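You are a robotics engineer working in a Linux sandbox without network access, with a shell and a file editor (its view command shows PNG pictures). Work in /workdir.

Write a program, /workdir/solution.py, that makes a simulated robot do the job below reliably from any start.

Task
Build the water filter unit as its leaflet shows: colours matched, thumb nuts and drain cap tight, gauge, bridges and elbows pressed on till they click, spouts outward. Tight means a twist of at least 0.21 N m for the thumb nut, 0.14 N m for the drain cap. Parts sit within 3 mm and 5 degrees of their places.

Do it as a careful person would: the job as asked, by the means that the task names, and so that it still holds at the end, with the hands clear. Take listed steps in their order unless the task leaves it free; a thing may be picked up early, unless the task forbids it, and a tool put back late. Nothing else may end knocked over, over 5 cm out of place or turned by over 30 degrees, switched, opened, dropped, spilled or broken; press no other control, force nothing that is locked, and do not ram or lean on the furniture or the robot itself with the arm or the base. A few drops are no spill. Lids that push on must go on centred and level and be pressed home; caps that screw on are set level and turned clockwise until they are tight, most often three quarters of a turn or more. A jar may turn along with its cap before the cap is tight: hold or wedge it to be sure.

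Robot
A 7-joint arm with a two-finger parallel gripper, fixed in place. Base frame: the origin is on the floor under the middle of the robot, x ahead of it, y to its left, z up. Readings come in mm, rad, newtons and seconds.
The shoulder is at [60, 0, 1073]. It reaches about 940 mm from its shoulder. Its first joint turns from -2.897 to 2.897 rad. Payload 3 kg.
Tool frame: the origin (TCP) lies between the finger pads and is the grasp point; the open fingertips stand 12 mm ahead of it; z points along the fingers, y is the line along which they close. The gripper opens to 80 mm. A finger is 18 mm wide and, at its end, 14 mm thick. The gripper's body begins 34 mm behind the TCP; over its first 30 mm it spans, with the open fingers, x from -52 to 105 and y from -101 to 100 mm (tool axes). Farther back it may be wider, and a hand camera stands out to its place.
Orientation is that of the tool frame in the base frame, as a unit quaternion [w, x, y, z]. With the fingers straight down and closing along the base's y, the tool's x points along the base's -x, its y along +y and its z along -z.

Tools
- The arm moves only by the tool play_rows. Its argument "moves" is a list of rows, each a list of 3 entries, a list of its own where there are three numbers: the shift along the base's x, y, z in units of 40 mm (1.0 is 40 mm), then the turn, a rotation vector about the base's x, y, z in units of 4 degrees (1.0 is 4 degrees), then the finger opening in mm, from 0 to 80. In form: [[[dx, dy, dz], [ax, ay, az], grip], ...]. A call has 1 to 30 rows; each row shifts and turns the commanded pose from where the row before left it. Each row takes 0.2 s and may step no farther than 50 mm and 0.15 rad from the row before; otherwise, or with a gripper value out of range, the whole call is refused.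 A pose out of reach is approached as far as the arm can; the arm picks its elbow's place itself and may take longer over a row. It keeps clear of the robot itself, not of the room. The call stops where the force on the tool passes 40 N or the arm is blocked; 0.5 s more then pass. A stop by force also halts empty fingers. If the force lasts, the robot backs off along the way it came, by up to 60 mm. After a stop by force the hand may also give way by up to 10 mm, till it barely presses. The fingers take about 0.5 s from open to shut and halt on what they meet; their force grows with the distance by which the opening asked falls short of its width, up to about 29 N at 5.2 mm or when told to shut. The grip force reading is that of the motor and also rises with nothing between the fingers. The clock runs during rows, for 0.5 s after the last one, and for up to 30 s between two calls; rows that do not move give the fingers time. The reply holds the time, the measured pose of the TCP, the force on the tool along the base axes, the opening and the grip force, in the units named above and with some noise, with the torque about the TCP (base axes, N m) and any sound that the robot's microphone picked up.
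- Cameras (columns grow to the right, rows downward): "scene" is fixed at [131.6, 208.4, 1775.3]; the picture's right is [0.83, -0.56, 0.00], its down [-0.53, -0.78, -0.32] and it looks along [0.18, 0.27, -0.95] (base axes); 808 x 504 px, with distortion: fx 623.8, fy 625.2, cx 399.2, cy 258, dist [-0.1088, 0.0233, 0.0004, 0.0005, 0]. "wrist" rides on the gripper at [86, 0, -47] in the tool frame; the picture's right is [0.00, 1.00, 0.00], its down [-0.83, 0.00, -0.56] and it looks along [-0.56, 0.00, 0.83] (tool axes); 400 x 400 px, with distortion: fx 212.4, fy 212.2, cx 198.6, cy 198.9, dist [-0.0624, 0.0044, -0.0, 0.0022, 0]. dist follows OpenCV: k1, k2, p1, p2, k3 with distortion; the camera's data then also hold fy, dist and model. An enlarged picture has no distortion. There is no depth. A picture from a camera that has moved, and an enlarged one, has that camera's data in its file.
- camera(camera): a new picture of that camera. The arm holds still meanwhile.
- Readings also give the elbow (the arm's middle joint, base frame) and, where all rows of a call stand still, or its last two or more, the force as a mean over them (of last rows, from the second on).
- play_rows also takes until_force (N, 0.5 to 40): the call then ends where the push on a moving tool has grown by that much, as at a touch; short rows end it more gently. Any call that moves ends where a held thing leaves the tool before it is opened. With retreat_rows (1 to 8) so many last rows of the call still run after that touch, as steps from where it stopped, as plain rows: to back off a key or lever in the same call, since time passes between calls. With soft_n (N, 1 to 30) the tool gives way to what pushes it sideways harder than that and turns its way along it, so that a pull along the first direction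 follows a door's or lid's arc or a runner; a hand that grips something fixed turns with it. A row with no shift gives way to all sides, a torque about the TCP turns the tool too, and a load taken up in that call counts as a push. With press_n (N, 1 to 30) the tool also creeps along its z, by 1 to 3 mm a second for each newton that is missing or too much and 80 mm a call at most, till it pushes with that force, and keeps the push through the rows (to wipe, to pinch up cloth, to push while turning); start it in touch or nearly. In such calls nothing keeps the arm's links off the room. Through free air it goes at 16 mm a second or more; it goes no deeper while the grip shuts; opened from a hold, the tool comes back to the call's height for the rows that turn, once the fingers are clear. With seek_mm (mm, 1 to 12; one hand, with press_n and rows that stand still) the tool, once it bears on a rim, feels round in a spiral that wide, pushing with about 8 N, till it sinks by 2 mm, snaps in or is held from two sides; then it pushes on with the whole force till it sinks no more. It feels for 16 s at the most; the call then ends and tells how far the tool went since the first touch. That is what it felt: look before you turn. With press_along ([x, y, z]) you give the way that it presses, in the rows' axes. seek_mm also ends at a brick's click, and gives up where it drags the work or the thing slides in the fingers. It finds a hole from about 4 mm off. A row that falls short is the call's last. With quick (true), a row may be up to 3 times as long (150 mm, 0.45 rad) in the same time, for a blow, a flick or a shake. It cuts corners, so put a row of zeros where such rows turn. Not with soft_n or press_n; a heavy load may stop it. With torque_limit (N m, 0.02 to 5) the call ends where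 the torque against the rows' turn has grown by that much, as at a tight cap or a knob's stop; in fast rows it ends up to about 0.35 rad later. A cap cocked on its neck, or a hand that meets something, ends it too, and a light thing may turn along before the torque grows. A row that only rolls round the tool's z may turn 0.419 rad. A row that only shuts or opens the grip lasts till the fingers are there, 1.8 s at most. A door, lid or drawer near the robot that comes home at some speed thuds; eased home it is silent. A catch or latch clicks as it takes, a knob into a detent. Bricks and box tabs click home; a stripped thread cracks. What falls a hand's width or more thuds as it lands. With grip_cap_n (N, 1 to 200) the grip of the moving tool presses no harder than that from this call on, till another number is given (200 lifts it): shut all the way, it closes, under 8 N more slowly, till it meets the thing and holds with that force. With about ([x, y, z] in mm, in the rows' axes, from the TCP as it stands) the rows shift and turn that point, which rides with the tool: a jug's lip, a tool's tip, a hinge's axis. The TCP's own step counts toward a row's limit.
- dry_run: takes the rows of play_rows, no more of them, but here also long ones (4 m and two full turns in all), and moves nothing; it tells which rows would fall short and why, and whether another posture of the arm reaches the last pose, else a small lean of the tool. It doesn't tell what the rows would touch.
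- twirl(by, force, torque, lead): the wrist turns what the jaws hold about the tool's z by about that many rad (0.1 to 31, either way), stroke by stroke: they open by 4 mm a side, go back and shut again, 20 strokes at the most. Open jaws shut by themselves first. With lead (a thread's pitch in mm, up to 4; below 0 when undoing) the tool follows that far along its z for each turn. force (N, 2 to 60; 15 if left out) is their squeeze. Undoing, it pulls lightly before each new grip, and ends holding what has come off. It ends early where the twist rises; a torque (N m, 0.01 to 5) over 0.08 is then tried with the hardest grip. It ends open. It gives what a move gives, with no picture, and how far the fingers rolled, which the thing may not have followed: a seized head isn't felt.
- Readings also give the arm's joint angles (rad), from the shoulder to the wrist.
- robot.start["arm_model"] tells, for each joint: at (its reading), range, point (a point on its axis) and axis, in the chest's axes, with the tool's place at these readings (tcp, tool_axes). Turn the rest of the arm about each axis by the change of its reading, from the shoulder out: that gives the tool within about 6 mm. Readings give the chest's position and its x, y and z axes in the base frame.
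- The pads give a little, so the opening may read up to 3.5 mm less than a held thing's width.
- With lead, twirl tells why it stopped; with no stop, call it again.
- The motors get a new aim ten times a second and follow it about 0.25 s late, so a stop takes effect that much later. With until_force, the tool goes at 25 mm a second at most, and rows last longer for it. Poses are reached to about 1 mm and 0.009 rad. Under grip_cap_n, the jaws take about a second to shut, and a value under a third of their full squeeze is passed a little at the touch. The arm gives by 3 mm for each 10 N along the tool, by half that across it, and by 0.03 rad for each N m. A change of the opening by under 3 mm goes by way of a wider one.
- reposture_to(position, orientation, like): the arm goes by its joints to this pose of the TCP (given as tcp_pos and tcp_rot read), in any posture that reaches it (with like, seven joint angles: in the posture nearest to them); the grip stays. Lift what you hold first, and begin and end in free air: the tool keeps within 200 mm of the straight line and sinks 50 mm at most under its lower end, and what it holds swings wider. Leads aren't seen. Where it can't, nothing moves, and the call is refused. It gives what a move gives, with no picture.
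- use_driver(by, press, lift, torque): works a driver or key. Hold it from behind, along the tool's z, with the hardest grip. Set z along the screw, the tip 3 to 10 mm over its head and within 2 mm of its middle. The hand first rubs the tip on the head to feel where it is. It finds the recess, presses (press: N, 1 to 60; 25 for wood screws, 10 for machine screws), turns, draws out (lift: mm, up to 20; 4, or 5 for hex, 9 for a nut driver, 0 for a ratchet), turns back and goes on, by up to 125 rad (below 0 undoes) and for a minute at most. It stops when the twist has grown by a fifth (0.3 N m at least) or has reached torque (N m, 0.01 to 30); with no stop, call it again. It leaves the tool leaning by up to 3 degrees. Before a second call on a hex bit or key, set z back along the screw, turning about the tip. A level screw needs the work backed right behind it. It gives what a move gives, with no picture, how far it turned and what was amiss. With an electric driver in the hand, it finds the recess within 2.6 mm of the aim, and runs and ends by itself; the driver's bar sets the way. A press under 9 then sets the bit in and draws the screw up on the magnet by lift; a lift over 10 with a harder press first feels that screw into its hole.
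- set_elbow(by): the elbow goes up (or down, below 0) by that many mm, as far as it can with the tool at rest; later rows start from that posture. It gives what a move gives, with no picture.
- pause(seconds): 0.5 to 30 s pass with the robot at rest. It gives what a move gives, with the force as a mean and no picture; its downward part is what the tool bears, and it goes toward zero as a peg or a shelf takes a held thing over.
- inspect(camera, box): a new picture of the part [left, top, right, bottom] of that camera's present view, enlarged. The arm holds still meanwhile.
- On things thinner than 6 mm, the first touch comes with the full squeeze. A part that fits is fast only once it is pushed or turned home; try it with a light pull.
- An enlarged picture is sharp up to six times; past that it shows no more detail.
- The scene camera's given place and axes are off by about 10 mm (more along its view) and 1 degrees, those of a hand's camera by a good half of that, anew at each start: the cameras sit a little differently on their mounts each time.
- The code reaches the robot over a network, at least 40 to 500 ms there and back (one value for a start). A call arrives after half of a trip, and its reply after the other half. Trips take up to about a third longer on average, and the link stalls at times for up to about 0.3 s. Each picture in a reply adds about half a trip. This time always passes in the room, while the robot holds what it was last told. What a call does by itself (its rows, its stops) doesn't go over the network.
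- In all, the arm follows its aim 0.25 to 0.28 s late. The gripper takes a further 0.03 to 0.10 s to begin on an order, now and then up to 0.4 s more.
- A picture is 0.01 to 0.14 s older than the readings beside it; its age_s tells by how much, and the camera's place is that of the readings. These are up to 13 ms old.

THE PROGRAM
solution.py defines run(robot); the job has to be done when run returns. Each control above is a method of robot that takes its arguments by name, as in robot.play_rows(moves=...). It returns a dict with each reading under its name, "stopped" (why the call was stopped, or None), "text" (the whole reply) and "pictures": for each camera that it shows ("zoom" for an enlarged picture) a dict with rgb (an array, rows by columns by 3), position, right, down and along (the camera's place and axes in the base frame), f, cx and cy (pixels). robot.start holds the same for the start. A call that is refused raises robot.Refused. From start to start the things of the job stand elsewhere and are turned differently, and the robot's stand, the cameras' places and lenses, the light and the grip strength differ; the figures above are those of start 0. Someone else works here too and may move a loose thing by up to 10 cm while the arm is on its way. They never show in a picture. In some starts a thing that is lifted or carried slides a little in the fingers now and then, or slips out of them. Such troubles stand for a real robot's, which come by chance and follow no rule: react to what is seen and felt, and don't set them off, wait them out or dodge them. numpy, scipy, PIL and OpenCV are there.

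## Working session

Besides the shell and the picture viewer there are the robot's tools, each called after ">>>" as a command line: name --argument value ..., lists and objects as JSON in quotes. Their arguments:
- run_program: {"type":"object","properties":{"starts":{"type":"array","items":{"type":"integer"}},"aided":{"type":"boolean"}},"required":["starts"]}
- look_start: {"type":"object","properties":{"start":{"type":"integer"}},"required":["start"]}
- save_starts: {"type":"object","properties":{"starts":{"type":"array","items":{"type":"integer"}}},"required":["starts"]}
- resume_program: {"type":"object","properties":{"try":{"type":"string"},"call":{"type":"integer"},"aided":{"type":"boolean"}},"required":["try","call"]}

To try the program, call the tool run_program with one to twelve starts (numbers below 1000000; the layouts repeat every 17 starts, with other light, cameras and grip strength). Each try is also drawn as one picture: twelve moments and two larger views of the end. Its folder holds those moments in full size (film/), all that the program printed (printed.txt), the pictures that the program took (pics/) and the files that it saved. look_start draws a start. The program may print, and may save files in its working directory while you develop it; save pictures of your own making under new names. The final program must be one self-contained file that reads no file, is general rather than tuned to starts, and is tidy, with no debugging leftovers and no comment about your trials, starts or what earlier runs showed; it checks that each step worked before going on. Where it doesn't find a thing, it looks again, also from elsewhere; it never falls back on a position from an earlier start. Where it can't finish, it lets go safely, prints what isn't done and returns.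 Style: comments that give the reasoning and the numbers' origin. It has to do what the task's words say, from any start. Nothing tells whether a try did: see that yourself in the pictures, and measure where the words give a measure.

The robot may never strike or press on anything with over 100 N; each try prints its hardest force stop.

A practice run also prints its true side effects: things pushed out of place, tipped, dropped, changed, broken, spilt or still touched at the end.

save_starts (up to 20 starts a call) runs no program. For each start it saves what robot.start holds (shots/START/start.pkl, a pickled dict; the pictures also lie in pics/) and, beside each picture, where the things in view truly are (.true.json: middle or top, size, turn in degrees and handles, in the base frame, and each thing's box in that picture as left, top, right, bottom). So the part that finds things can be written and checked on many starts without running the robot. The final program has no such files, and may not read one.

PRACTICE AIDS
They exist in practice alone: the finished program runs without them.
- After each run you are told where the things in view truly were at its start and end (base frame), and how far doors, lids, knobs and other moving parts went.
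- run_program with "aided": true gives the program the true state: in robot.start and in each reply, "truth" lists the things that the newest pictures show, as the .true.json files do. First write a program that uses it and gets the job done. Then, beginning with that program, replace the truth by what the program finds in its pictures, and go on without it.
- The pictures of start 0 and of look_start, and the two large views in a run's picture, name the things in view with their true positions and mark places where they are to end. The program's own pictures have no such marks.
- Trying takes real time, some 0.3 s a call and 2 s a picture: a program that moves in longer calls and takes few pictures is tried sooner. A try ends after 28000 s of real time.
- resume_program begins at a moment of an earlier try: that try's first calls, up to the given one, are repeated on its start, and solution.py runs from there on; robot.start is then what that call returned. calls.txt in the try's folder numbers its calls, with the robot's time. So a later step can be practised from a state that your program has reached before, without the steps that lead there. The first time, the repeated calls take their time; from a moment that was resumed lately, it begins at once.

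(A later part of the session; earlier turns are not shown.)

```bash
cd /workdir && cat src/51_find.py src/52_relief.py src/60_plan.py
```

```text
# ---------------------------------------------------------------- finding the parts

SURE = 0.62  # real parts score about 0.7 to 1, look-alikes in the leaflet or in shadows less


def contrast(view, thing, free):
    """How much more of the thing's paints there is within their outlines than around (up to 1).

    Only the free pixels count; None if too little of the thing is in sight.
    """
    paints, solids = [paint for paint in thing.kind.paints if paint in PAINTS], thing.solids
    uv = view.project(np.vstack([s.points for s in solids if s.colour in paints]))
    if view.inside(uv).mean() < 0.6:
        return None
    model = np.zeros(free.shape, np.uint8)
    # The cameras look down, so higher pieces cover lower ones.
    for solid in sorted(solids, key=lambda s: s.points[:, 2].max()):
        view.fill(model, solid, 1 + (*paints, solid.colour).index(solid.colour))
    rim = 2 * int(5 * view.px_per_mm(thing.pose.p)) + 1
    shares = []
    for i, paint in enumerate(paints):
        want = (model == i + 1).astype(np.uint8)
        within = cv2.erode(want, cv2.getStructuringElement(cv2.MORPH_CROSS, (3, 3)))
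        around = (cv2.dilate(want, np.ones((rim, rim))) - want) & free & (model == 0)
        if np.count_nonzero(within & free) > max(0.6 * np.count_nonzero(within), 8):
            shares.append(cv2.mean(view.paint(paint), within & free)[0] - cv2.mean(view.paint(paint), around)[0])
    return np.mean(shares) if shares else None


class Search:
    """Looks for things on a level in a set of pictures, past the things that are already known.

    Given a search in earlier pictures, it discounts the look-alikes that these show as well.
    """

    def __init__(self, views, known, level, paints=(), before=None):
        # What lies under the level can't hide a thing, but its paint could be taken for the thing's.
        similar = {*paints, *(["orange", "brass", "yellow"] if {"orange", "brass", "yellow"} & {*paints} else [])}
        self.hiders = [solid for thing in known for solid in thing.hiders
                       if solid.points[:, 2].max() > level + 3 or solid.colour in similar & {*HUES, "black"}]
        self.free = {view: 1 - view.cover(self.hiders + view.hiders) for view in views}
        self.centre, self.level, self.before = known[0].pose.p, level, before

    def ratings(self, thing, views=None):
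        rated = [(contrast(view, thing, self.free[view]), view) for view in views or self.free]
        return sorted((pair for pair in rated if pair[0] is not None), key=lambda pair: -pair[0])

    def score(self, thing, views=None):
        """Unknown things hide it in some views, so the better ones count. None if it is out of sight."""
        shares = [share for share, _ in self.ratings(thing, views)]
        return np.percentile(shares, 60) if shares else None

    def novelty(self, thing):
        old = self.before and self.before.score(thing)
        return (self.score(thing) or 0) - max(old or 0, 0)

    def climbed(self, thing):
        """The thing slid on its level for as long as its score rises."""
        views = [view for _, view in self.ratings(thing)]
        views = views[::len(views) // 6 + 1]
        for step in (8, 8, 8, 4, 4):
            near = [Thing(thing.kind, thing.pose.shifted(by)) for by in step * grid([0, -1, 1], [0, -1, 1], 0)]
            thing = max(near, key=lambda thing: sum(share for share, _ in self.ratings(thing, views)))
        return thing

    def best(self, things):
        """The one of several poses at a place that looks most like the pictures."""
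        views = [view for _, view in self.ratings(things[0])[:4]]
        return max(things, key=lambda thing: sum(share for share, _ in self.ratings(thing, views)))

    def refined(self, thing, reaches, tilt=0.0):
        """The thing moved until it fits, and the share of outline that does.

        It slides and turns on its level; given a spread of tilt, it is free in all ways.
        """
        def pose_of(x):
            return Pose.about(thing.middle, x[3:]).shifted(x[:3]) @ thing.pose

        views = [view for _, view in self.ratings(thing)[:6]] or list(self.free)
        x, share = fit(views, thing.kind.solids, thing.kind.paints, pose_of, np.zeros(6),
                       np.array([30, 30, 50 * tilt, tilt, tilt, 0.5 * bool(thing.period)]), reaches, self.hiders)
        return Thing(thing.kind, pose_of(x)), share

    def closest(self, thing, reaches=(7, 4, 2, 1)):
        """The same from all yaws for a standing elbow, as only its outline tells which way it points."""
        yaws = np.arange(0, 360, 30) * DEG if thing.kind in ELBOWS.values() and thing.stands else [0]
        fits = [self.refined(Thing(thing.kind, thing.pose @ Pose.flat(0, 0, 0, yaw)), reaches) for yaw in yaws]
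        return max(fits, key=lambda found: found[1])

    def agreement(self, places, colour, size):
        """For a square grid of places 5 mm apart, how well the views agree on a patch of this paint and size."""
        votes, seen = np.zeros((2, *places.shape[:2]))
        for view, free in self.free.items():
            uv = view.project(places)
            shown = view.inside(uv)
            u, v = uv[shown].round().astype(int).T
            votes[shown] += free[v, u] * view.paint(colour)[v, u]
            seen[shown] += free[v, u]
        votes, seen = (ndimage.gaussian_filter(counts, size / 3 / 5) for counts in (votes, seen))
        return votes / (seen + 0.5) - (self.before.agreement(places, colour, size) if self.before else 0)

    def patches(self, colour, z, size):
        """The middles of such patches at the level z."""
        cells = np.arange(-560, 561, 5)
        places = grid(cells + self.centre[0], cells + self.centre[1], z).reshape(len(cells), -1, 3)
        agreement = self.agreement(places, colour, size)
        return places[(agreement == ndimage.maximum_filter(agreement, 5)) & (agreement > 0.15)]

    def crossing(self, colour, near):
        """The point where the lines of sight to this paint's nearest patch meet, in a list, if there are two."""
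        across, eyes = [], []
        for view, free in self.free.items():
            places, areas = blobs(view, colour, near[2], free)
            miss = np.linalg.norm(places - near, axis=1) + 1e3 * (areas < 60)
            if miss.min(initial=1e3) < 60:
                ray = unit(places[miss.argmin()] - view.pose.p)
                across.append(np.eye(3) - np.outer(ray, ray))
                eyes.append(across[-1] @ view.pose.p)
        return [np.linalg.lstsq(np.vstack(across), np.concatenate(eyes), rcond=None)[0]] if eyes[1:] else []

    def posed(self, rough, levels):
        """How a thing that may have tumbled lies, and the merit of that guess: about 1.4 at best.

        It mostly rests on one of the levels; propped up by something, it can lie anyhow.
        """
        kind, starts, options = rough.kind, [rough], []
        for tilt in np.arange(0, max(kind.falls, default=-1) + 1, 45) * DEG:
            rolls = np.arange(0, kind.period * (0 < tilt < 3) or 0.1, 45.1 * DEG)
            rests = [Pose(R=turn([tilt, 0, 0]) @ turn(roll * UP)) for roll in rolls]
            for point in self.crossing(kind.mark(rests[0])[0], rough.middle):
                start = self.best([thing for rest in rests for thing in kind.turned(rest, point)])
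                # The paint of a round thing looks the same end for end; only the outline tells.
                ends = (0, np.pi) if start.period and not kind.period else (0,)
                starts += [Thing(kind, Pose.about(point, by * UP) @ start.pose) for by in ends]
        for start in starts:
            free, _ = self.refined(start, (9, 6, 4, 2), 0.2)
            for thing, doubt in ((free, 0.15), (free.settled(levels), 0)):
                thing, share = self.refined(thing, (2, 1))
                options.append((thing, share + 0.5 * (self.score(thing) or 0) - doubt - 0.04 * (not thing.stands)))
        return max(options, key=lambda option: option[1])

    def guesses(self, kind, rest):
        """Groups of things in that pose of rest; each group stands for one place where one may be."""
        if kind is HEAD:
            reds, blues = (self.patches(colour, self.level + 22, 25) for colour in ("red", "blue"))
            return [[Thing(kind, between_marks(red, blue, self.level))]
                    for red, blue in itertools.product(reds, blues) if abs(np.linalg.norm(blue - red) - 230) < 15]
        paint, middle = kind.mark(rest)
        # A standing cartridge shows the side of its band, which lies up to its radius off its axis.
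        offsets = (0, -14, 14) if kind in CARTRIDGES.values() and not rest.tilt else 0
        return [[thing for by in grid(offsets, offsets, 0) for thing in kind.turned(rest, place + by)]
                for place in self.patches(paint, self.level + middle[2], max(kind.width, 24))]

    def find(self, kind, rests, allowed):
        """The things of this kind at allowed places, with their scores, the best first."""
        rough = [self.best(things) for rest in rests for things in self.guesses(kind, rest)
                 if allowed(things[0].middle)]
        kept = []
        for thing in sorted(rough, key=self.novelty, reverse=True)[:kind.count + 7]:
            thing, _ = self.closest(self.climbed(thing), (7, 5, 3))
            if all(np.linalg.norm(thing.middle - other.middle) > 20 for _, other in kept):
                kept.append((self.novelty(thing), thing))
            if sum(score > SURE + 0.1 for score, _ in kept) == kind.count:
                break
        return sorted(kept, key=lambda pair: -pair[0])
# ---------------------------------------------------------------- the furniture's shape

def straightened(view):
    """The picture's fine detail without distortion, where it is valid, and its camera matrix."""
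    K = np.array([[view.f[0], 0, view.c[0]], [0, view.f[1], view.c[1]], [0, 0, 1]])
    # Ratios to the neighbourhood don't depend on the exposure.
    detail = np.log(cv2.GaussianBlur(view.rgb.astype(np.float32), (0, 0), 0.6) + 20)
    detail -= cv2.GaussianBlur(detail, (0, 0), 3)
    valid = cv2.undistort(1 - view.cover(view.hiders), K, view.dist)
    return cv2.undistort(detail, K, view.dist), cv2.erode(valid, np.ones((13, 13))), K


def stereo_points(views, level, free):
    """Points on textured surfaces, for the first picture's free pixels, from others taken some cm off.

    Each height is tried in turn: at the right one, all pictures agree around a pixel.
    """
    def power(image):
        return cv2.blur(cv2.transform(image * image, np.ones((1, 3))), (7, 7))

    (first, valid, K), eye = straightened(views[0]), views[0].pose
    free = cv2.erode(cv2.undistort(free, K, views[0].dist), np.ones((7, 7)))
    to_rays, contrast = eye.R @ np.linalg.inv(K), power(first) + 1e-4
    # Even steps in parallax, of about half a pixel, from below the bench to near the camera.
    drops = 1 / np.linspace(1 / (eye.p[2] - level + 60), 1 / 130, 130)
    cost = np.zeros((len(drops), *valid.shape), np.float32)
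    for view in views[1:]:
        other, other_valid, K = straightened(view)
        for i, drop in enumerate(drops):
            plane = np.eye(3) - np.outer(eye.p - view.pose.p, UP) / drop
            moved, seen = (cv2.warpPerspective(image, K @ view.pose.R.T @ plane @ to_rays, valid.shape[::-1],
                                               flags=cv2.INTER_LINEAR | cv2.WARP_INVERSE_MAP)
                           for image in (other, other_valid))
            cost[i] += np.where(seen, power(first - moved) / contrast, 1) / (len(views) - 1)
    # Only edges themselves count, as the window smears them over their surroundings.
    rows, columns = np.nonzero(valid & free & (np.linalg.norm(first, axis=2) > 0.08))
    cost = cost[:, rows, columns]
    best = cost.argmin(0)
    rival = np.where(np.abs(np.arange(len(drops))[:, None] - best) > 5, cost, 9).min(0)
    sure = (cost.min(0) < np.minimum(0.28, 0.5 * rival)) & (best > 0)
    rays = np.column_stack([columns, rows, np.ones(len(rows))])[sure] @ to_rays.T
    return eye.p - rays * (drops[best[sure]] / rays[:, 2])[:, None]


def leaflet_plane(points):
    """The frame of the steep plane that most points lie on (x level, y up it), and its range in x."""
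    chance, best, plane = np.random.default_rng(0), np.zeros(0, int), None
    for a, b, c in points[chance.integers(len(points), size=(300, 3))]:
        normal = unit(np.cross(b - a, c - a) + 1e-9)
        near = np.flatnonzero(np.abs((points - a) @ normal) < 4)
        if 0.2 < abs(normal[2]) < 0.8 and len(near) > len(best):
            best = near
    if len(best) < 2000:
        return Pose(), (0, 0)
    middle = points[best].mean(0)
    normal = np.linalg.eigh(np.cov(points[best].T))[1][:, 0]
    normal *= np.sign(normal[2])
    level = unit(np.cross(UP, normal))
    plane = Pose(middle, np.column_stack([level, np.cross(normal, level), normal]))
    # Other things that the plane happens to cut give few points.
    counts, edges = np.histogram(plane.inv()(points[best])[:, 0], np.arange(-400, 400, 4))
    dense = np.flatnonzero(counts > len(best) / 1000)
    return plane, (edges[dense[0]] - 4, edges[dense[-1] + 1] + 4)


def furniture_relief(points, base, known):
    """The relief of what the points show beside the known things' columns."""
    edges, levels, points = Relief.EDGES, Relief.LEVELS, base.inv()(points)
    cells = (edges[1:] + edges[:-1]) / 2
    middles, shape = grid(cells, cells, 0), (len(cells), len(cells))
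    # Parts lie close under the leaflet, so it gets a plane of its own, up to its top at 270.
    plane, (left, right) = leaflet_plane(points[(points[:, 2] > 30) & (np.abs(points[:, 0]) < 330)])
    x, _, over = plane.inv()(middles).T
    leaflet = -over / plane.R[2, 2]
    leaflet = np.where((x > left) & (x < right) & (leaflet < 330), leaflet.clip(0, 270), 0).reshape(shape)
    x, _, over = plane.inv()(points).T
    counts = np.histogramdd(points[(x < left) | (x > right) | (over > 20)], (edges, edges, levels))[0]
    # Stereo smears a thing by about 10 mm, and the bench itself by as much in height.
    beside = gaps(np.append(base(middles), 0 * middles[:, :1], 1)[:, None], known).reshape(shape) > 14
    counts *= beside[..., None] * (levels[1:] > 12)
    # False matches come in small clumps, or hang in the air; real surfaces give hundreds of points.
    dense = ndimage.uniform_filter(counts, (3, 3, 7), mode="constant") * 63 > 40
    clumps = ndimage.label(ndimage.maximum_filter(dense, (3, 3, 7)))[0]
    solid = (counts > 1) & dense & np.isin(clumps, clumps[..., levels[1:] < 120])
    tops = (solid * levels[1:]).max(2).astype(np.float32)
    tops *= (tops > 60) | (ndimage.uniform_filter(np.sign(tops), 5) > 0.25)
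    # Plain patches between the edges give no points, so gaps of a few cm are filled.
    tops = cv2.morphologyEx(tops, cv2.MORPH_CLOSE, np.ones((5, 5))) * beside
    # The tips of tall things are often missed.
    return Relief(base, np.maximum(tops + 0.15 * np.maximum(tops - 50, 0), leaflet))
# ---------------------------------------------------------------- planning

OVERHEAD = 175.0  # at this height the fingertips pass over any loose part, wherever it has got to
NO_LOAD = np.zeros((0, 4))


def in_steps(a, b, longest):
    """Postures from a to b, both included."""
    return np.linspace(a, b, int(np.ceil(np.max(np.abs(b - a) / longest))) + 1)


class Bench:
    """What is known to stand where."""

    def __init__(self, shoulder):
        # A first guess at the bench's height; the views of the base's labels measure it.
        self.base = Thing(BASE, Pose((0, 0, 740.0)))
        self.loose, self.fitted = [], []
        self.area = None  # the polygon round the places where the parts first stood
        # Till the bench is surveyed, all of it counts as being as high as a standing leaflet.
        self.furniture = Relief(self.base.pose, np.full((2, 2), 270))
        self.trunk = np.float32([[*shoulder[:2], 0, 0, 0, 110, shoulder[2] + 60]])

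    @property
    def level(self):
        return self.base.pose.p[2]

    def inset(self, place):
        """How far a place is within the area; the bench goes on for a part's radius, 13 mm, beyond that."""
        return cv2.pointPolygonTest(self.area, tuple(place[:2]), True)

    def things(self, without=()):
        return [thing for thing in [self.base] + self.fitted + self.loose if thing not in without]

    def columns(self, without=(), extra=()):
        return np.vstack([self.trunk] + [columns_of(thing.kind, thing.pose)
                                         for thing in self.things(without) + list(extra)])

    def hiders(self, without=()):
        return [solid for thing in self.things(without) for solid in thing.hiders]

    def move_base(self, pose):
        shift = pose @ self.base.pose.inv()
        for thing in [self.base] + self.fitted:
            thing.pose = shift @ thing.pose


class Pilot:
    """Chooses postures and paths that keep the robot clear of what is on the bench."""

    def __init__(self, arm, bench):
        self.arm, self.bench, self.chain = arm, bench, arm.chain
        self.spurned = []  # poses of the tool at which something has gone wrong

    def bearing(self, point):
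        return heading(point - self.chain.shoulder)

    def balls(self, q, opening, load=NO_LOAD):
        """Balls that cover the arm and what it carries, in each posture."""
        *_, tcp, R = self.chain.forward(q)
        return np.concatenate([in_frames(np.vstack([finger_balls(opening), HAND_BALLS, load]), tcp, R),
                               self.chain.forearm(q)], 1)

    def room(self, balls, columns, reach):
        return np.minimum(gaps(balls, columns, reach), self.bench.furniture.gaps(balls))

    def hand_strain(self, p, R, opening, columns):
        fingers, hand = in_frames(finger_balls(opening), p, R), in_frames(HAND_BALLS, p, R)
        # What the fingertips stay above, such as a part's seat, doesn't cramp them.
        tips = (fingers[..., 2] - fingers[..., 3]).min()
        height = (hand[..., 2] - hand[..., 3]).min(1) - self.bench.level
        return (strain(self.room(fingers, columns[columns[:, 6] > tips], FINGER_GAPS[1]), FINGER_GAPS)
                + strain(np.minimum(self.room(hand, columns, HAND_GAPS[1]), height), HAND_GAPS))

    def arm_strain(self, q, columns):
        # A wrist near its stops, or a nearly straight wrist or elbow, leaves little freedom to correct.
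        low, high = self.chain.rolls(q)
        return (strain(self.room(self.chain.forearm(q), columns, ARM_GAPS[1]), ARM_GAPS) + 0.3 * np.abs(q[:, 2])
                + 0.1 * strain(np.minimum(q[:, 6] - low, high - q[:, 6]), (0, 1))
                + 0.3 * ramp(q[:, 3], 1.0, 0.5) + ramp(q[:, 5], 0.3, -0.4))

    def rate(self, tools, opening, columns):
        """The best posture for each tool pose, and how awkward it is; inf where there is none."""
        p, R = stacked(tools)
        q, (hand, arm) = np.zeros((len(p), 7)), np.full((2, len(p)), np.inf)
        near = self.chain.within_reach(p, R)
        if near.any():
            hand[near] = self.hand_strain(p[near], R[near], opening, columns)
        # The next try comes from another side: 20 mm or 25 degrees count as different.
        for pose in self.spurned:
            hand += 0.5 * ((np.linalg.norm(p - pose.p, axis=1) < 20) & (np.sum(R * pose.R, (1, 2)) > 2.81))
        # The elbow swings aside only where that may get the forearm past something.
        for swivel in (0, -0.4, 0.4, -0.8, 0.8, -1.2, 1.2):
            todo = np.flatnonzero(hand + 0.3 * abs(swivel) + 0.3 < (hand + arm).min() if swivel else hand < np.inf)
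            if len(todo):
                postures, reached = self.chain.solve(p[todo], R[todo], self.chain.seeds(p[todo], R[todo], swivel))
                cost = np.where(reached, self.arm_strain(postures, columns), np.inf)
                better = cost < arm[todo]
                q[todo[better]], arm[todo[better]] = postures[better], cost[better]
        return q, hand + arm

    def widest_roll(self, tool, q, opening, limit):
        """The longest arc that the last joint alone can turn there: the turn to its start, and its length."""
        turns = np.arange(*self.chain.rolls(q), 3 * DEG) - q[6]
        tools = [tool @ Pose.flat(0, 0, 0, by) for by in turns]
        arcs, count = ndimage.label(self.hand_strain(*stacked(tools), opening, self.bench.columns()) <= limit)
        if not count:
            raise Setback("no room to turn the hand")
        arc = turns[arcs == 1 + np.bincount(arcs)[1:].argmax()]
        return arc[0], arc[-1] - arc[0]

    def first_reached(self, poses, seeds):
        """The posture, in a list, for the first of these poses that the arm gets to."""
        postures, reached = self.chain.solve(*stacked(poses), seeds, drift=True)
        # An elbow at 0.7 rad has 5 mm of reach in hand, about the model's error.
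        return list(postures[reached & (postures[:, 3] > 0.7)][:1])

    def ascent(self, pose, q):
        """A function that gives, for a height, pairs of postures: one straight over the pose, one at that height.

        Where the arm can't rise that far, the second is drawn in, toward the shoulder or aslant, or set upright.
        """
        rungs, inward = [q], unit((self.chain.shoulder - pose.p) * [1, 1, 0])
        while len(rungs) < 28 and (higher := self.first_reached([pose.raised(20 * len(rungs))], rungs[-1])):
            rungs += higher

        @lru_cache
        def pairs(height):
            rise = max(height - pose.p[2], 0)
            top = np.array([np.interp(rise / 20, range(len(rungs)), joint) for joint in np.transpose(rungs)])
            if rise / 20 <= len(rungs) - 1:
                return [[top, top]]
            lines = [[pose.raised(rise).shifted(turn(angle * DEG * UP) @ inward * by) for by in range(20, 220, 20)]
                     for angle in (0, -55, 55)]
            upright = [Pose(drawn_in.p, hand_axes(heading(pose.R[:, 1]) - np.pi / 2)) for drawn_in in lines[0]]
            ends = sum((self.first_reached(line, top) for line in lines), [])
            return [[top, end] for end in ends or self.first_reached(upright, self.chain.seeds(*stacked(upright), 0))]

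        return pairs

    def route(self, tool, q, over, load):
        """The postures of the lowest way, by the joints, between a straight rise and a straight descent."""
        start, columns, end = self.arm.pose, self.bench.columns(), tool.p[2] + over
        ups, downs = self.ascent(start, self.arm.q), self.ascent(tool, q)
        for margin, height in itertools.product((18, 6), np.arange(min(start.p[2], end), self.bench.level + 540, 20)):
            for up, down in itertools.product(ups(height), downs(max(height, end))):
                ends = list(itertools.pairwise(up + down[::-1]))
                # These steps move the hand by about 15 mm.
                legs = [self.balls(in_steps(a, b, [.017, .023, .03, .023, .03, .03, .04]), self.arm.width, load)
                        for a, b in ends]
                lowest = (legs[1][..., 2] - legs[1][..., 3]).min() - self.bench.level
                if lowest > OVERHEAD - 20 and self.room(np.vstack(legs), columns, 20).min() > margin:
                    # Short legs stay near the straight line, so the robot doesn't pick a way of its own.
                    return np.vstack([up[0]] + [in_steps(a, b, [0.8] * 6 + [3])[1:] for a, b in ends])
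        raise Setback("no clear way there")

    def travel(self, tool, q, over=0, load=NO_LOAD):
        """Goes over a pose that has the posture q, by that much or as high as the arm gets there.

        load holds balls for a thing in the hand.
        """
        arm, postures = self.arm, self.route(tool, q, over, load)
        way = self.chain.poses(postures)
        # The model is some mm off, so the last pose is put right over the true one.
        rise, top = way[0].p[2] - arm.pose.p[2], way[-1].p[2] - tool.p[2]
        way[-1] = tool.raised(top)
        if rise > 4 and not arm.rise(rise):
            raise Setback("stopped on the way up")
        # As it rises, the arm may swing its elbow otherwise than foreseen; the way is then planned anew.
        if rise > 20 and np.abs(arm.q - postures[0]).max() > 0.3:
            return self.travel(tool, q, over, load)
        if not (all(map(arm.go, way[1:], postures[1:])) and (top < over + 4 or arm.follow([tool.raised(over)]))):
            raise Setback("stopped on the way")

    def visit(self, goals):
        """Goes to the first of these poses that has room; False if none has."""
        q, cost = self.rate(goals, self.arm.grip, self.bench.columns())
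        for i in np.flatnonzero(cost < 0.5)[:1]:
            self.travel(goals[i], q[i])
            return True
        return False
```

```bash
cd /workdir && cat src/62_grips.py
```

```text
# ---------------------------------------------------------------- choosing grips

RELEASE = 9.0  # how much wider than a part the fingers open to let it go, or to take it in a tight place
AWKWARD = 1.3  # from this cost on, a part is better moved to an open place first
# A cartridge's foot that pushes a part: its radius, how far behind the part it comes down, and how high it skims.
RAKE_RADIUS, RUN_UP, SKIM = 22.0, 7.0, 3.0
SPOT_YAWS = np.arange(0, 360, 20) * DEG


@dataclass(eq=False)
class Grip:
    """The tool's pose in a part's frame, the width between the pads and how insecure that is."""
    pose: Pose
    width: float
    cost: float


@dataclass
class Reach:
    """A pose of the tool, the arm's posture there and how awkward that is."""
    tool: Pose = None
    q: np.ndarray = None
    opening: float = 0
    cost: float = 0
    sweep: float = 0  # how far along its y the tool stands off the part, which one finger then sweeps in


@dataclass
class Stroke:
    """A push on a thing with the foot of a cartridge, which goes the way from where the arm starts."""
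    thing: Thing = None
    moved: Pose = None
    way: np.ndarray = None
    grip: Grip = None
    start: Reach = None
    balls: np.ndarray = None  # the room that the arm, the cartridge and the thing pass through
    cost: float = np.inf


@dataclass
class Move:
    """A way to take a thing to its seat or, with no step, to a free place on the bench, maybe after a stroke."""
    thing: Thing
    grip: Grip = None
    pick: Reach = None
    place: Reach = None
    cost: float = np.inf
    step: Step = None
    stroke: Stroke = None

    def __bool__(self):
        return bool(self.cost < np.inf)

    @property
    def goal(self):
        return self.place.tool @ self.grip.pose.inv()


def cheapest(options):
    return min(options, key=lambda option: option.cost)


def first(moves):
    return next(filter(None, moves), Move(None))


def distinct(items, key):
    """The first of the items for each value of the key."""
    firsts = {}
    for item in items:
        firsts.setdefault(key(item), item)
    return list(firsts.values())


@lru_cache
def spins(period):
    """The turns about its axis after which a part looks the same."""
    return [Pose.flat(0, 0, 0, yaw) for yaw in np.arange(0, 2 * np.pi - 1e-6, period or 5 * DEG)]


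def alike(thing, period):
    """The poses that differ from the thing's by a turn about its upright axis."""
    return [thing.pose @ spin for spin in spins(period)] if thing.stands else [thing.pose]


def sole(lean):
    """How high the TCP is when the fingers' lowest corner is a good mm over the ground."""
    return FINGERTIP * np.cos(lean) + 9 * np.sin(abs(lean)) + 1.3


def touch(kind, grip, x=0):
    """The length of the line on which the pads bear; they span 18 mm in x and reach from -8 to 12 in z."""
    line = grip.inv()(grid(x, 0, np.arange(*kind.waist, 0.5)))
    return np.sum((np.abs(line[:, 0]) < 9) & (np.abs(line[:, 2] - 2) < 10)) / 2


@lru_cache
def standing_grips(kind, upright):
    """The ways to hold a standing part, the best first.

    The flat pads keep a part as it stood, so the hand may lean, which lengthens its reach.
    """
    options = []
    for lean, height, (yaw, x, width), side, short in itertools.product(
            np.array([0] if upright else [0, -10, 10, -20, 20, -30, 30, -40, -50]) * DEG, kind.grips,
            [(0, 0, kind.width), *kind.spans], (0, np.pi) if kind.period > np.pi else (0,),
            (0,) if kind.period or upright else (0, 6)):
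        pose = Pose((x - short * np.sign(lean), 0, max(height, sole(lean))), hand_axes(yaw + side, lean))
        # An elbow's spout should be on the camera's side, where its yaw shows.
        hidden = kind in ELBOWS.values() and not yaw + side
        if touch(kind, pose, x) >= 4 and (lean or not short):
            options.append(Grip(pose, width, 0.6 * lean ** 2 + 0.15 * (height > kind.grips[0]) + 0.05 * short
                                + 0.4 * bool(yaw or x or hidden) + 0.2 * ramp(touch(kind, pose, x), 6, 4)))
    return sorted(options, key=lambda grip: grip.cost)


@lru_cache
def lowest_hand(lean):
    """The tool's lowest pose at that lean over the level 0."""
    R = hand_axes(0, lean)
    return Pose(UP * max(sole(lean), 7 - np.min(HAND_BALLS[:, :3] @ R[2] - HAND_BALLS[:, 3])), R)


@lru_cache(32)
def fallen_grips(kind, pose):
    """The ways to hold a part as it lies, closing along one of its axes, the best first."""
    corners, axis, options = pose(kind.corners), pose.R[:, 2], []
    if kind.period:
        lines = pose.R.T
    elif Thing(kind, pose).period:
        lines = [unit(np.cross(axis, UP)), axis]
    else:
        lines = [turn(yaw * UP)[0] for yaw in np.arange(0, 180, 30) * DEG]
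    for line, side, lean, height, short in itertools.product(
            [line for line in lines if abs(line[2]) < 0.8], (-np.pi / 2, np.pi / 2),
            np.array([-50, -45, -40, -30, -15, 0, 10, 20, 25, 30]) * DEG, {kind.grips[0], np.mean(kind.waist)}, (0, 5)):
        R, p = hand_axes(heading(line) + side, lean), pose([0, 0, height])
        across = (corners - p) @ R[:, 1]
        p += R[:, 1] * (across.min() + across.max()) / 2 - short * R[:, 2]
        p[2] = max(p[2], corners[:, 2].min() + lowest_hand(lean).p[2])
        grip = pose.inv() @ Pose(p, R)
        # The palm begins 34 mm behind the TCP.
        if np.ptp(across) < 55 and touch(kind, grip) >= 4 and grip.inv()(kind.corners)[:, 2].min() > -31:
            cost = 0.2 * lean ** 2 + 0.02 * short + abs(line[2]) + 0.3 * ramp(touch(kind, grip), 12, 4)
            options.append(Grip(grip, np.ptp(across), cost))
    return sorted(options, key=lambda grip: grip.cost)


@lru_cache(32)
def turnings(kind, pose, tilt):
    """The moves that bring a fallen part to rest at that tilt by leaning the hand, the best first.

    They end over the origin, with the part's top toward x. The bench lets the lean change by
    80 degrees or so; the part drops and tips the rest of the way by itself.
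    """
    foot, moves = kind.corners[kind.corners[:, 2] < 1, 1].max(), []
    totter = 0.2 if tilt else 0.7 * np.arctan(2 * foot / kind.corners[:, 2].max())
    rests = [rest for rest in kind.rests if abs(rest.tilt - tilt) < 0.1]
    for grip, lean, rest in itertools.product(fallen_grips(kind, pose), np.arange(-65, 51, 5) * DEG, rests):
        turned = lowest_hand(lean) @ grip.pose.inv()
        miss = np.arccos(np.clip(turned.R[2] @ rest.R[2], -1, 1)) if kind.period else abs(turned.tilt - tilt)
        if miss < (0.6 if tilt else totter):
            thing = Thing(kind, Pose.flat(0, 0, 0, -heading(turned.R[:, 2])) @ turned)
            drop = max(thing.bottom, 0)
            if drop < 20:
                tool = thing.pose.shifted(-np.append(thing.middle[:2], thing.bottom - drop)) @ grip.pose
                moves.append(Move(None, grip, None, Reach(tool), grip.cost + 0.8 * (miss / totter) ** 2 + 0.05 * drop))
    return sorted(moves, key=lambda move: move.cost)


class Planner:
    """Decides which part is moved next, and finds grips with room at both ends of its way."""

    def __init__(self, pilot):
        self.pilot, self.bench = pilot, pilot.bench
        self.checked, self.known = set(), {}
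        self.reserved = []  # pairs of a thing that is being freed and balls for the room that this needs

    def balls(self, reach):
        return self.pilot.balls(reach.q[None], reach.opening)

    def reach(self, poses, grip, opening, columns, span=0, sweep=0, extra=0):
        """The least awkward way to hold a part so in one of these poses, with span more to either side.

        extra holds a cost to add for each pose.
        """
        hold = grip.pose @ Pose((0, sweep, 0))
        tools = [pose @ hold for pose in poses]
        q, cost = self.pilot.rate(tools, opening, columns)
        cost = extra + np.max([np.roll(cost, by) for by in range(-span, span + 1)], 0)
        i = cost.argmin()
        return Reach(tools[i], q[i], opening, cost[i], sweep)

    def recalled(self, work, columns, *question):
        """What work gives, worked out only once for as long as the situation stays the same."""
        key = (hash(columns.tobytes()), self.bench.furniture, len(self.pilot.spurned), *question)
            self.known[key] = work()

    def pick(self, thing, grip, columns, limit=np.inf):
        """Wide open fingers are safest; in tight places they open less, or come down off centre."""
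        best, ways = Reach(cost=np.inf), [(0, grip.width + 2 * RELEASE, 0), (0.15, grip.width + RELEASE, 0)]
        # Only squat parts slide without tipping.
        sweep = {HEAD: 8, GAUGE: 16, NUT: 20, CAP: 20, RING: 20}.get(thing.kind)
        if sweep and thing.stands:
            ways += [(0.6, grip.width + RELEASE + 2 * sweep, side * sweep) for side in (-1, 1)]
        for cost, opening, sweep in ways:
            if cost < min(best.cost - 0.05, limit):
                reach = self.recalled(lambda: self.reach(alike(thing, thing.kind.period), grip, opening, columns, 0, sweep),
                                      columns, thing.pose, grip, opening, sweep)
                best = cheapest([best, replace(reach, cost=reach.cost + cost)])
        return best

    def move(self, thing, goals, columns, step=None, limit=np.inf):
        """The best way to bring the thing to one of the goals, or with none, just to take it."""
        kind, best, screwed = thing.kind, Move(thing), bool(step and thing.kind.twist)
        for grip in standing_grips(kind, screwed or kind is HEAD) if thing.stands else fallen_grips(kind, thing.pose):
            spare = min(best.cost - 0.1, limit) - grip.cost
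            if spare <= 0:
                break
            pick = self.pick(thing, grip, columns, spare)
            if pick.cost < spare:
                # Screwing takes strokes of 60 degrees at least.
                place = self.reach(goals, grip, grip.width + RELEASE, columns, 6 * screwed) if goals else Reach()
                best = cheapest([best, Move(thing, grip, pick, place, grip.cost + pick.cost + place.cost, step)])
        return best

    def taking(self, thing, without=(), limit=np.inf):
        return self.move(thing, None, self.bench.columns([thing, *without]), limit=limit)

    def fitting(self, thing, step, columns, limit=np.inf):
        seated = Thing(step.kind, self.bench.base.pose @ step.seat)
        return self.move(thing, alike(seated, step.kind.period), columns, step, limit)

    def later(self, thing, steps, without=(), limit=np.inf):
        """The cost of fitting the thing once its turn has come and the unit has grown."""
        bench = self.bench
        if not thing.stands or thing.bottom > bench.level + 4:
            return np.inf
        turn_of = {step.kind: n for n, group in enumerate(steps) for step in group}
        n = turn_of[thing.kind]
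        step = next(step for step in steps[n] if step.kind is thing.kind)
        gone = [other for other in bench.loose if turn_of[other.kind] < n]
        seated = [Thing(s.kind, bench.base.pose @ s.seat) for s in sum(steps[:n + 1], []) if s is not step]
        return self.fitting(thing, step, bench.columns([thing, *gone, *without], seated), limit).cost

    def free_places(self, thing):
        """Places on the bench within easy reach, the roomiest first."""
        bench = self.bench
        places = bench.base.pose(grid(np.arange(-450, 450, 15), np.arange(-300, 300, 15), 0))
        away = np.linalg.norm((places - self.pilot.chain.shoulder)[:, :2], axis=1)
        places = places[(away > 280) & (away < 760) & [bench.inset(place) > 0 for place in places]]
        balls = np.append(places, np.zeros((len(places), 1)), 1)[:, None]
        columns = bench.columns([thing], [Thing(HEAD, bench.base.pose @ Pose((0, ROW_Y, HEAD_SEAT)))])
        # The fingers need room from all things; the hand, thrice as wide, from tall ones and the unit to be.
        tall = columns[:, 6] > bench.level + (60 if thing.kind.grips[0] < 60 else 170)
        room = np.min([gaps(balls, columns, 90), gaps(balls, columns[tall], 270) / 3 + 10,
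                       bench.furniture.gaps(balls)], 0)
        while room.max() > 32:
            place = places[room.argmax()]
            room[np.linalg.norm(places - place, axis=1) < 45] = 0
            yield place

    def spares_reserved(self, thing, moved):
        return all(gaps(balls, columns_of(moved.kind, moved.pose)) > 25 for other, balls in self.reserved
                   if other is not thing and other in self.bench.things())

    def aside(self, thing, steps):
        """A move to a free place from which the thing will be easy to fit."""
        kind, best, taking = thing.kind, Move(thing), self.taking(thing)
        if kind is HEAD or not taking:
            return best
        if not thing.stands:
            return self.righting(thing)
        columns, period = self.bench.columns([thing]), min(kind.period, np.pi)
        options = (Thing(kind, Pose.flat(*place, yaw)) for place in self.free_places(thing)
                   for yaw in np.arange(0, period or 0.1, 30 * DEG) + self.bench.base.pose.yaw)
        options = (moved for moved in options if self.spares_reserved(thing, moved))
        for moved in itertools.islice(options, 48 if period else 12):
            cost = self.later(moved, steps, [thing], AWKWARD - 0.2)
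            if cost < AWKWARD - 0.2:
                move = self.move(thing, alike(moved, period), columns, limit=best.cost - cost)
                best = cheapest([best, replace(move, cost=move.cost + cost)])
                if best.cost < taking.cost + 0.6:
                    break
        return best

    def outlook(self, kind, tilt, spots, columns):
        """For each spot, how awkward it would be to take a part that lay there at that tilt, to turn it on."""
        lying = Thing(kind, Pose(R=turn([0, 0, np.pi / 2]) @ turn([tilt, 0, 0])))
        lying = lying.pose.shifted(-np.append(lying.middle[:2], lying.bottom))
        poses = [spot @ lying for spot in spots]
        moves = distinct(turnings(kind, lying, tilt - np.pi / 2), lambda move: (lying @ move.grip.pose).R[2, 0].round(2))
        costs = np.min([move.cost + self.pilot.rate([pose @ move.grip.pose for pose in poses],
                                                    move.grip.width + 2 * RELEASE, columns)[1] for move in moves], 0)
        costs[self.pilot.room(in_frames(np.insert(kind.corners, 3, 0, 1), *stacked(poses)), columns, 9) < 8] = np.inf
        # It lands a little off, so the yaws next to the chosen one count as well.
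        worst = ndimage.maximum_filter1d(costs.reshape(-1, len(SPOT_YAWS)), 3, mode="wrap").ravel()
        return (costs + np.minimum(worst, 3)) / 2

    def righting(self, thing):
        """A move that stands a fallen part on a free place, or lays it where the next one gets further."""
        kind, columns = thing.kind, self.bench.columns([thing])
        spots = [Pose.flat(*place, yaw) for place in itertools.islice(self.free_places(thing), 12) for yaw in SPOT_YAWS]
        for tilt in (0, np.pi / 2, np.pi) * bool(spots):
            moves = [replace(move, thing=thing, pick=pick, cost=move.cost + pick.cost)
                     for move in turnings(kind, thing.pose, tilt) for pick in [self.pick(thing, move.grip, columns)]]
            moves = distinct(sorted(filter(None, moves), key=lambda move: move.cost),
                             lambda move: (move.place.tool.R.round(1) + 0).tobytes())[:12]
            if moves:
                extra = tilt and self.outlook(kind, tilt, spots, columns)
                return cheapest(replace(move, place=place, cost=move.cost + place.cost) for move in moves
                                for place in [self.reach([spot @ move.goal for spot in spots], move.grip,
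                                                         move.grip.width + RELEASE, columns, extra=extra)])
        return Move(thing)

    def putting_down(self, thing, grip):
        """Where the part in the hand can be put: on the bench where it came from, or else on a free place."""
        origin = np.append(thing.middle[:2], thing.bottom)
        for place in itertools.chain([origin] * int(origin[2] < self.bench.level + 4), self.free_places(thing)):
            poses = alike(Thing(thing.kind, thing.pose.shifted(place - origin)), min(thing.kind.period, np.pi))
            reach = self.reach(poses, grip, grip.width + RELEASE, self.bench.columns())
            if reach.cost < AWKWARD and all(np.linalg.norm(reach.tool.p - pose.p) > 25 for pose in self.pilot.spurned):
                return Move(thing, grip, reach, reach, reach.cost)
        raise Setback(f"no place to put the {thing.kind.name} down")

    def unblocking(self, thing, steps):
        """A move that clears away a loose part that keeps the hand from the thing."""
        def remoteness(other):
            return np.linalg.norm(other.pose.p - thing.pose.p) / (1 + other.kind.waist[1] / 60)

        blockers = sorted((other for other in self.bench.loose if other is not thing and other.kind is not HEAD),
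                          key=remoteness)[:6]
        freed = self.taking(thing, blockers)
        enough = min(self.taking(thing).cost - 0.5, freed.cost + 0.5)
        if not freed.cost < enough:
            return Move(thing)
        for blocker in blockers[::-1]:
            fewer = [other for other in blockers if other is not blocker]
            move = self.taking(thing, fewer, enough)
            if move.cost < enough:
                blockers, freed = fewer, move
        self.reserved.append((thing, self.balls(freed.pick)))
        return first(self.aside(blocker, steps) for blocker in blockers)

    def stroke(self, thing, moved, grip, columns):
        """The least awkward way to push the thing to the pose moved, with a cartridge in this grip."""
        pilot, level, along = self.pilot, self.bench.level, unit(moved.p - thing.pose.p)
        waist = thing.pose([0, 0, np.mean(thing.kind.waist)])
        behind = waist - along * (np.max((waist - thing.corners) @ along) + RAKE_RADIUS + RUN_UP)
        way, feet = moved.p - thing.pose.p + RUN_UP * along, []
        # A slanting cartridge reaches further, but the raised side of its foot would pass over a low part.
        for yaw, slant in grid(np.arange(0, 360, 15), [0, -15, 15]) * DEG:
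            R = turn(yaw * UP) @ turn([0, -slant, 0])
            height = level + SKIM + RAKE_RADIUS * np.sin(abs(slant))
            if height - RAKE_RADIUS * R[:, 2] @ along < level + thing.kind.waist[1] - 3:
                feet.append(Pose(behind + R[:, 2] * (height - behind[2]) / R[2, 2], R))
        tools, shares = [foot @ grip.pose for foot in feet], np.linspace(0, 1, 5)
        (p, R), (q, cost) = stacked(tools), pilot.rate(tools, grip.width, columns)
        best = Stroke()
        for i in np.argsort(cost)[:6]:
            if cost[i] < best.cost:
                places, axes = p[i] + np.outer(shares, way), np.tile(R[i], (len(shares), 1, 1))
                postures, reached = pilot.chain.solve(places, axes, q[i], drift=True)
                strains = pilot.hand_strain(places, axes, grip.width, columns) + pilot.arm_strain(postures, columns)
                rake = in_frames(grid(0, 0, [5, 35, 65, 95, 120], RAKE_RADIUS),
                                 *stacked([feet[i].shifted(share * way) for share in shares]))
                total = (grip.cost + 0.2 * bool(feet[i].tilt) + max(cost[i], strains.max())
                         + strain(pilot.room(rake, columns, 15).min(), (3, 15)))
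                if reached.all() and total < best.cost:
                    balls = np.concatenate([rake, pilot.balls(postures, grip.width)], 1)
                    best = Stroke(thing, moved, way, grip, Reach(tools[i], q[i]), balls.reshape(1, -1, 4), total)
        return best

    def strokes(self, thing, length, columns):
        """The strokes of that length that would bring the thing to where it is easy to take, the best first."""
        grips = [grip for grip in standing_grips(CARTRIDGES["black"], False) if grip.cost < 0.33 and not grip.pose.p[0]]
        radius, options = np.linalg.norm(thing.kind.corners[:, :2], axis=1).max(), []
        for yaw in np.arange(0, 360, 15) * DEG:
            shift = turn(yaw * UP) @ [length, 0, 0]
            moved = Thing(thing.kind, thing.pose.shifted(shift))
            track = np.insert(thing.middle + np.outer(np.linspace(0.2, 1, 5), shift), 3, radius, 1)[None]
            if self.bench.inset(moved.pose.p) < -12 or self.pilot.room(track, columns, 9) < 8:
                continue
            stroke = cheapest(self.stroke(thing, moved.pose, grip, columns) for grip in grips)
            freed = stroke.cost < 2 * AWKWARD and self.move(moved, None, columns, limit=AWKWARD - 0.2)
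            if freed:
                options.append(replace(stroke, cost=stroke.cost + freed.cost,
                                       balls=np.hstack([stroke.balls, track, self.balls(freed.pick)])))
        return sorted(options, key=lambda option: option.cost)

    def raking(self, thing, steps):
        """A move toward pushing a part from behind a post with a cartridge, over which the wrist clears the post."""
        bench, fixed = self.bench, self.bench.columns(self.bench.loose)
        rakes = [other for other in bench.loose if other.kind in CARTRIDGES.values() and other.stands]
        if not rakes or thing in rakes or thing.kind is HEAD or not thing.stands:
            return Move(thing)
        # A round foot sheds a round part sideways, by an angle that grows fivefold over 100 mm.
        for stroke in itertools.chain.from_iterable(
                self.recalled(lambda: self.strokes(thing, length, fixed), fixed, thing.pose, length)
                for length in (75, 105, 45)):
            in_way = [other for other in bench.loose
                      if other is not thing and gaps(stroke.balls, columns_of(other.kind, other.pose)) < 10]
            self.reserved.append((thing, stroke.balls))
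            if in_way:
                move = first(remedy(other, steps) for remedy in (self.aside, self.unblocking) for other in in_way)
            else:
                move = cheapest(Move(rake, stroke.grip, pick, pick, pick.cost, None, stroke) for rake in rakes
                                for pick in [self.pick(rake, stroke.grip, bench.columns([rake]))])
            if move:
                return move
        return Move(thing)

    def making_room(self, things, steps):
        """A move that gets one of these things out of a place where it is, or will be, hard to take."""
        costs = {thing: self.later(thing, steps) for thing in things}
        hard = {thing: self.taking(thing).cost for thing in things if costs[thing] > AWKWARD}
        return first(itertools.chain(
            (self.aside(thing, steps) for thing in hard if hard[thing] < min(AWKWARD, costs[thing] - 0.5)),
            (self.unblocking(thing, steps) for thing in hard if hard[thing] >= AWKWARD),
            (self.raking(thing, steps) for thing in hard if hard[thing] > AWKWARD + 0.3),
            (self.aside(thing, steps) for thing in hard if AWKWARD <= hard[thing] < costs[thing] - 0.5)))

    def next_move(self, steps):
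        """steps holds what remains of the leaflet, in groups."""
        bench = self.bench
        # What the growing unit would shut in is first set down in the open.
        move = self.making_room([thing for thing in bench.loose if thing not in self.checked], steps)
        if move:
            self.checked.clear()
            return move
        self.checked, self.reserved = {thing for thing in bench.loose if thing.stands}, []
        due = {step.kind: step for step in steps[0][::-1]}
        things = [thing for thing in bench.loose if thing.kind in due]
        moves = [self.fitting(thing, due[thing.kind], bench.columns([thing])) for thing in things if thing.stands]
        return cheapest(moves + [Move(None)]) or first(self.unblocking(thing, steps) for thing in things)
```

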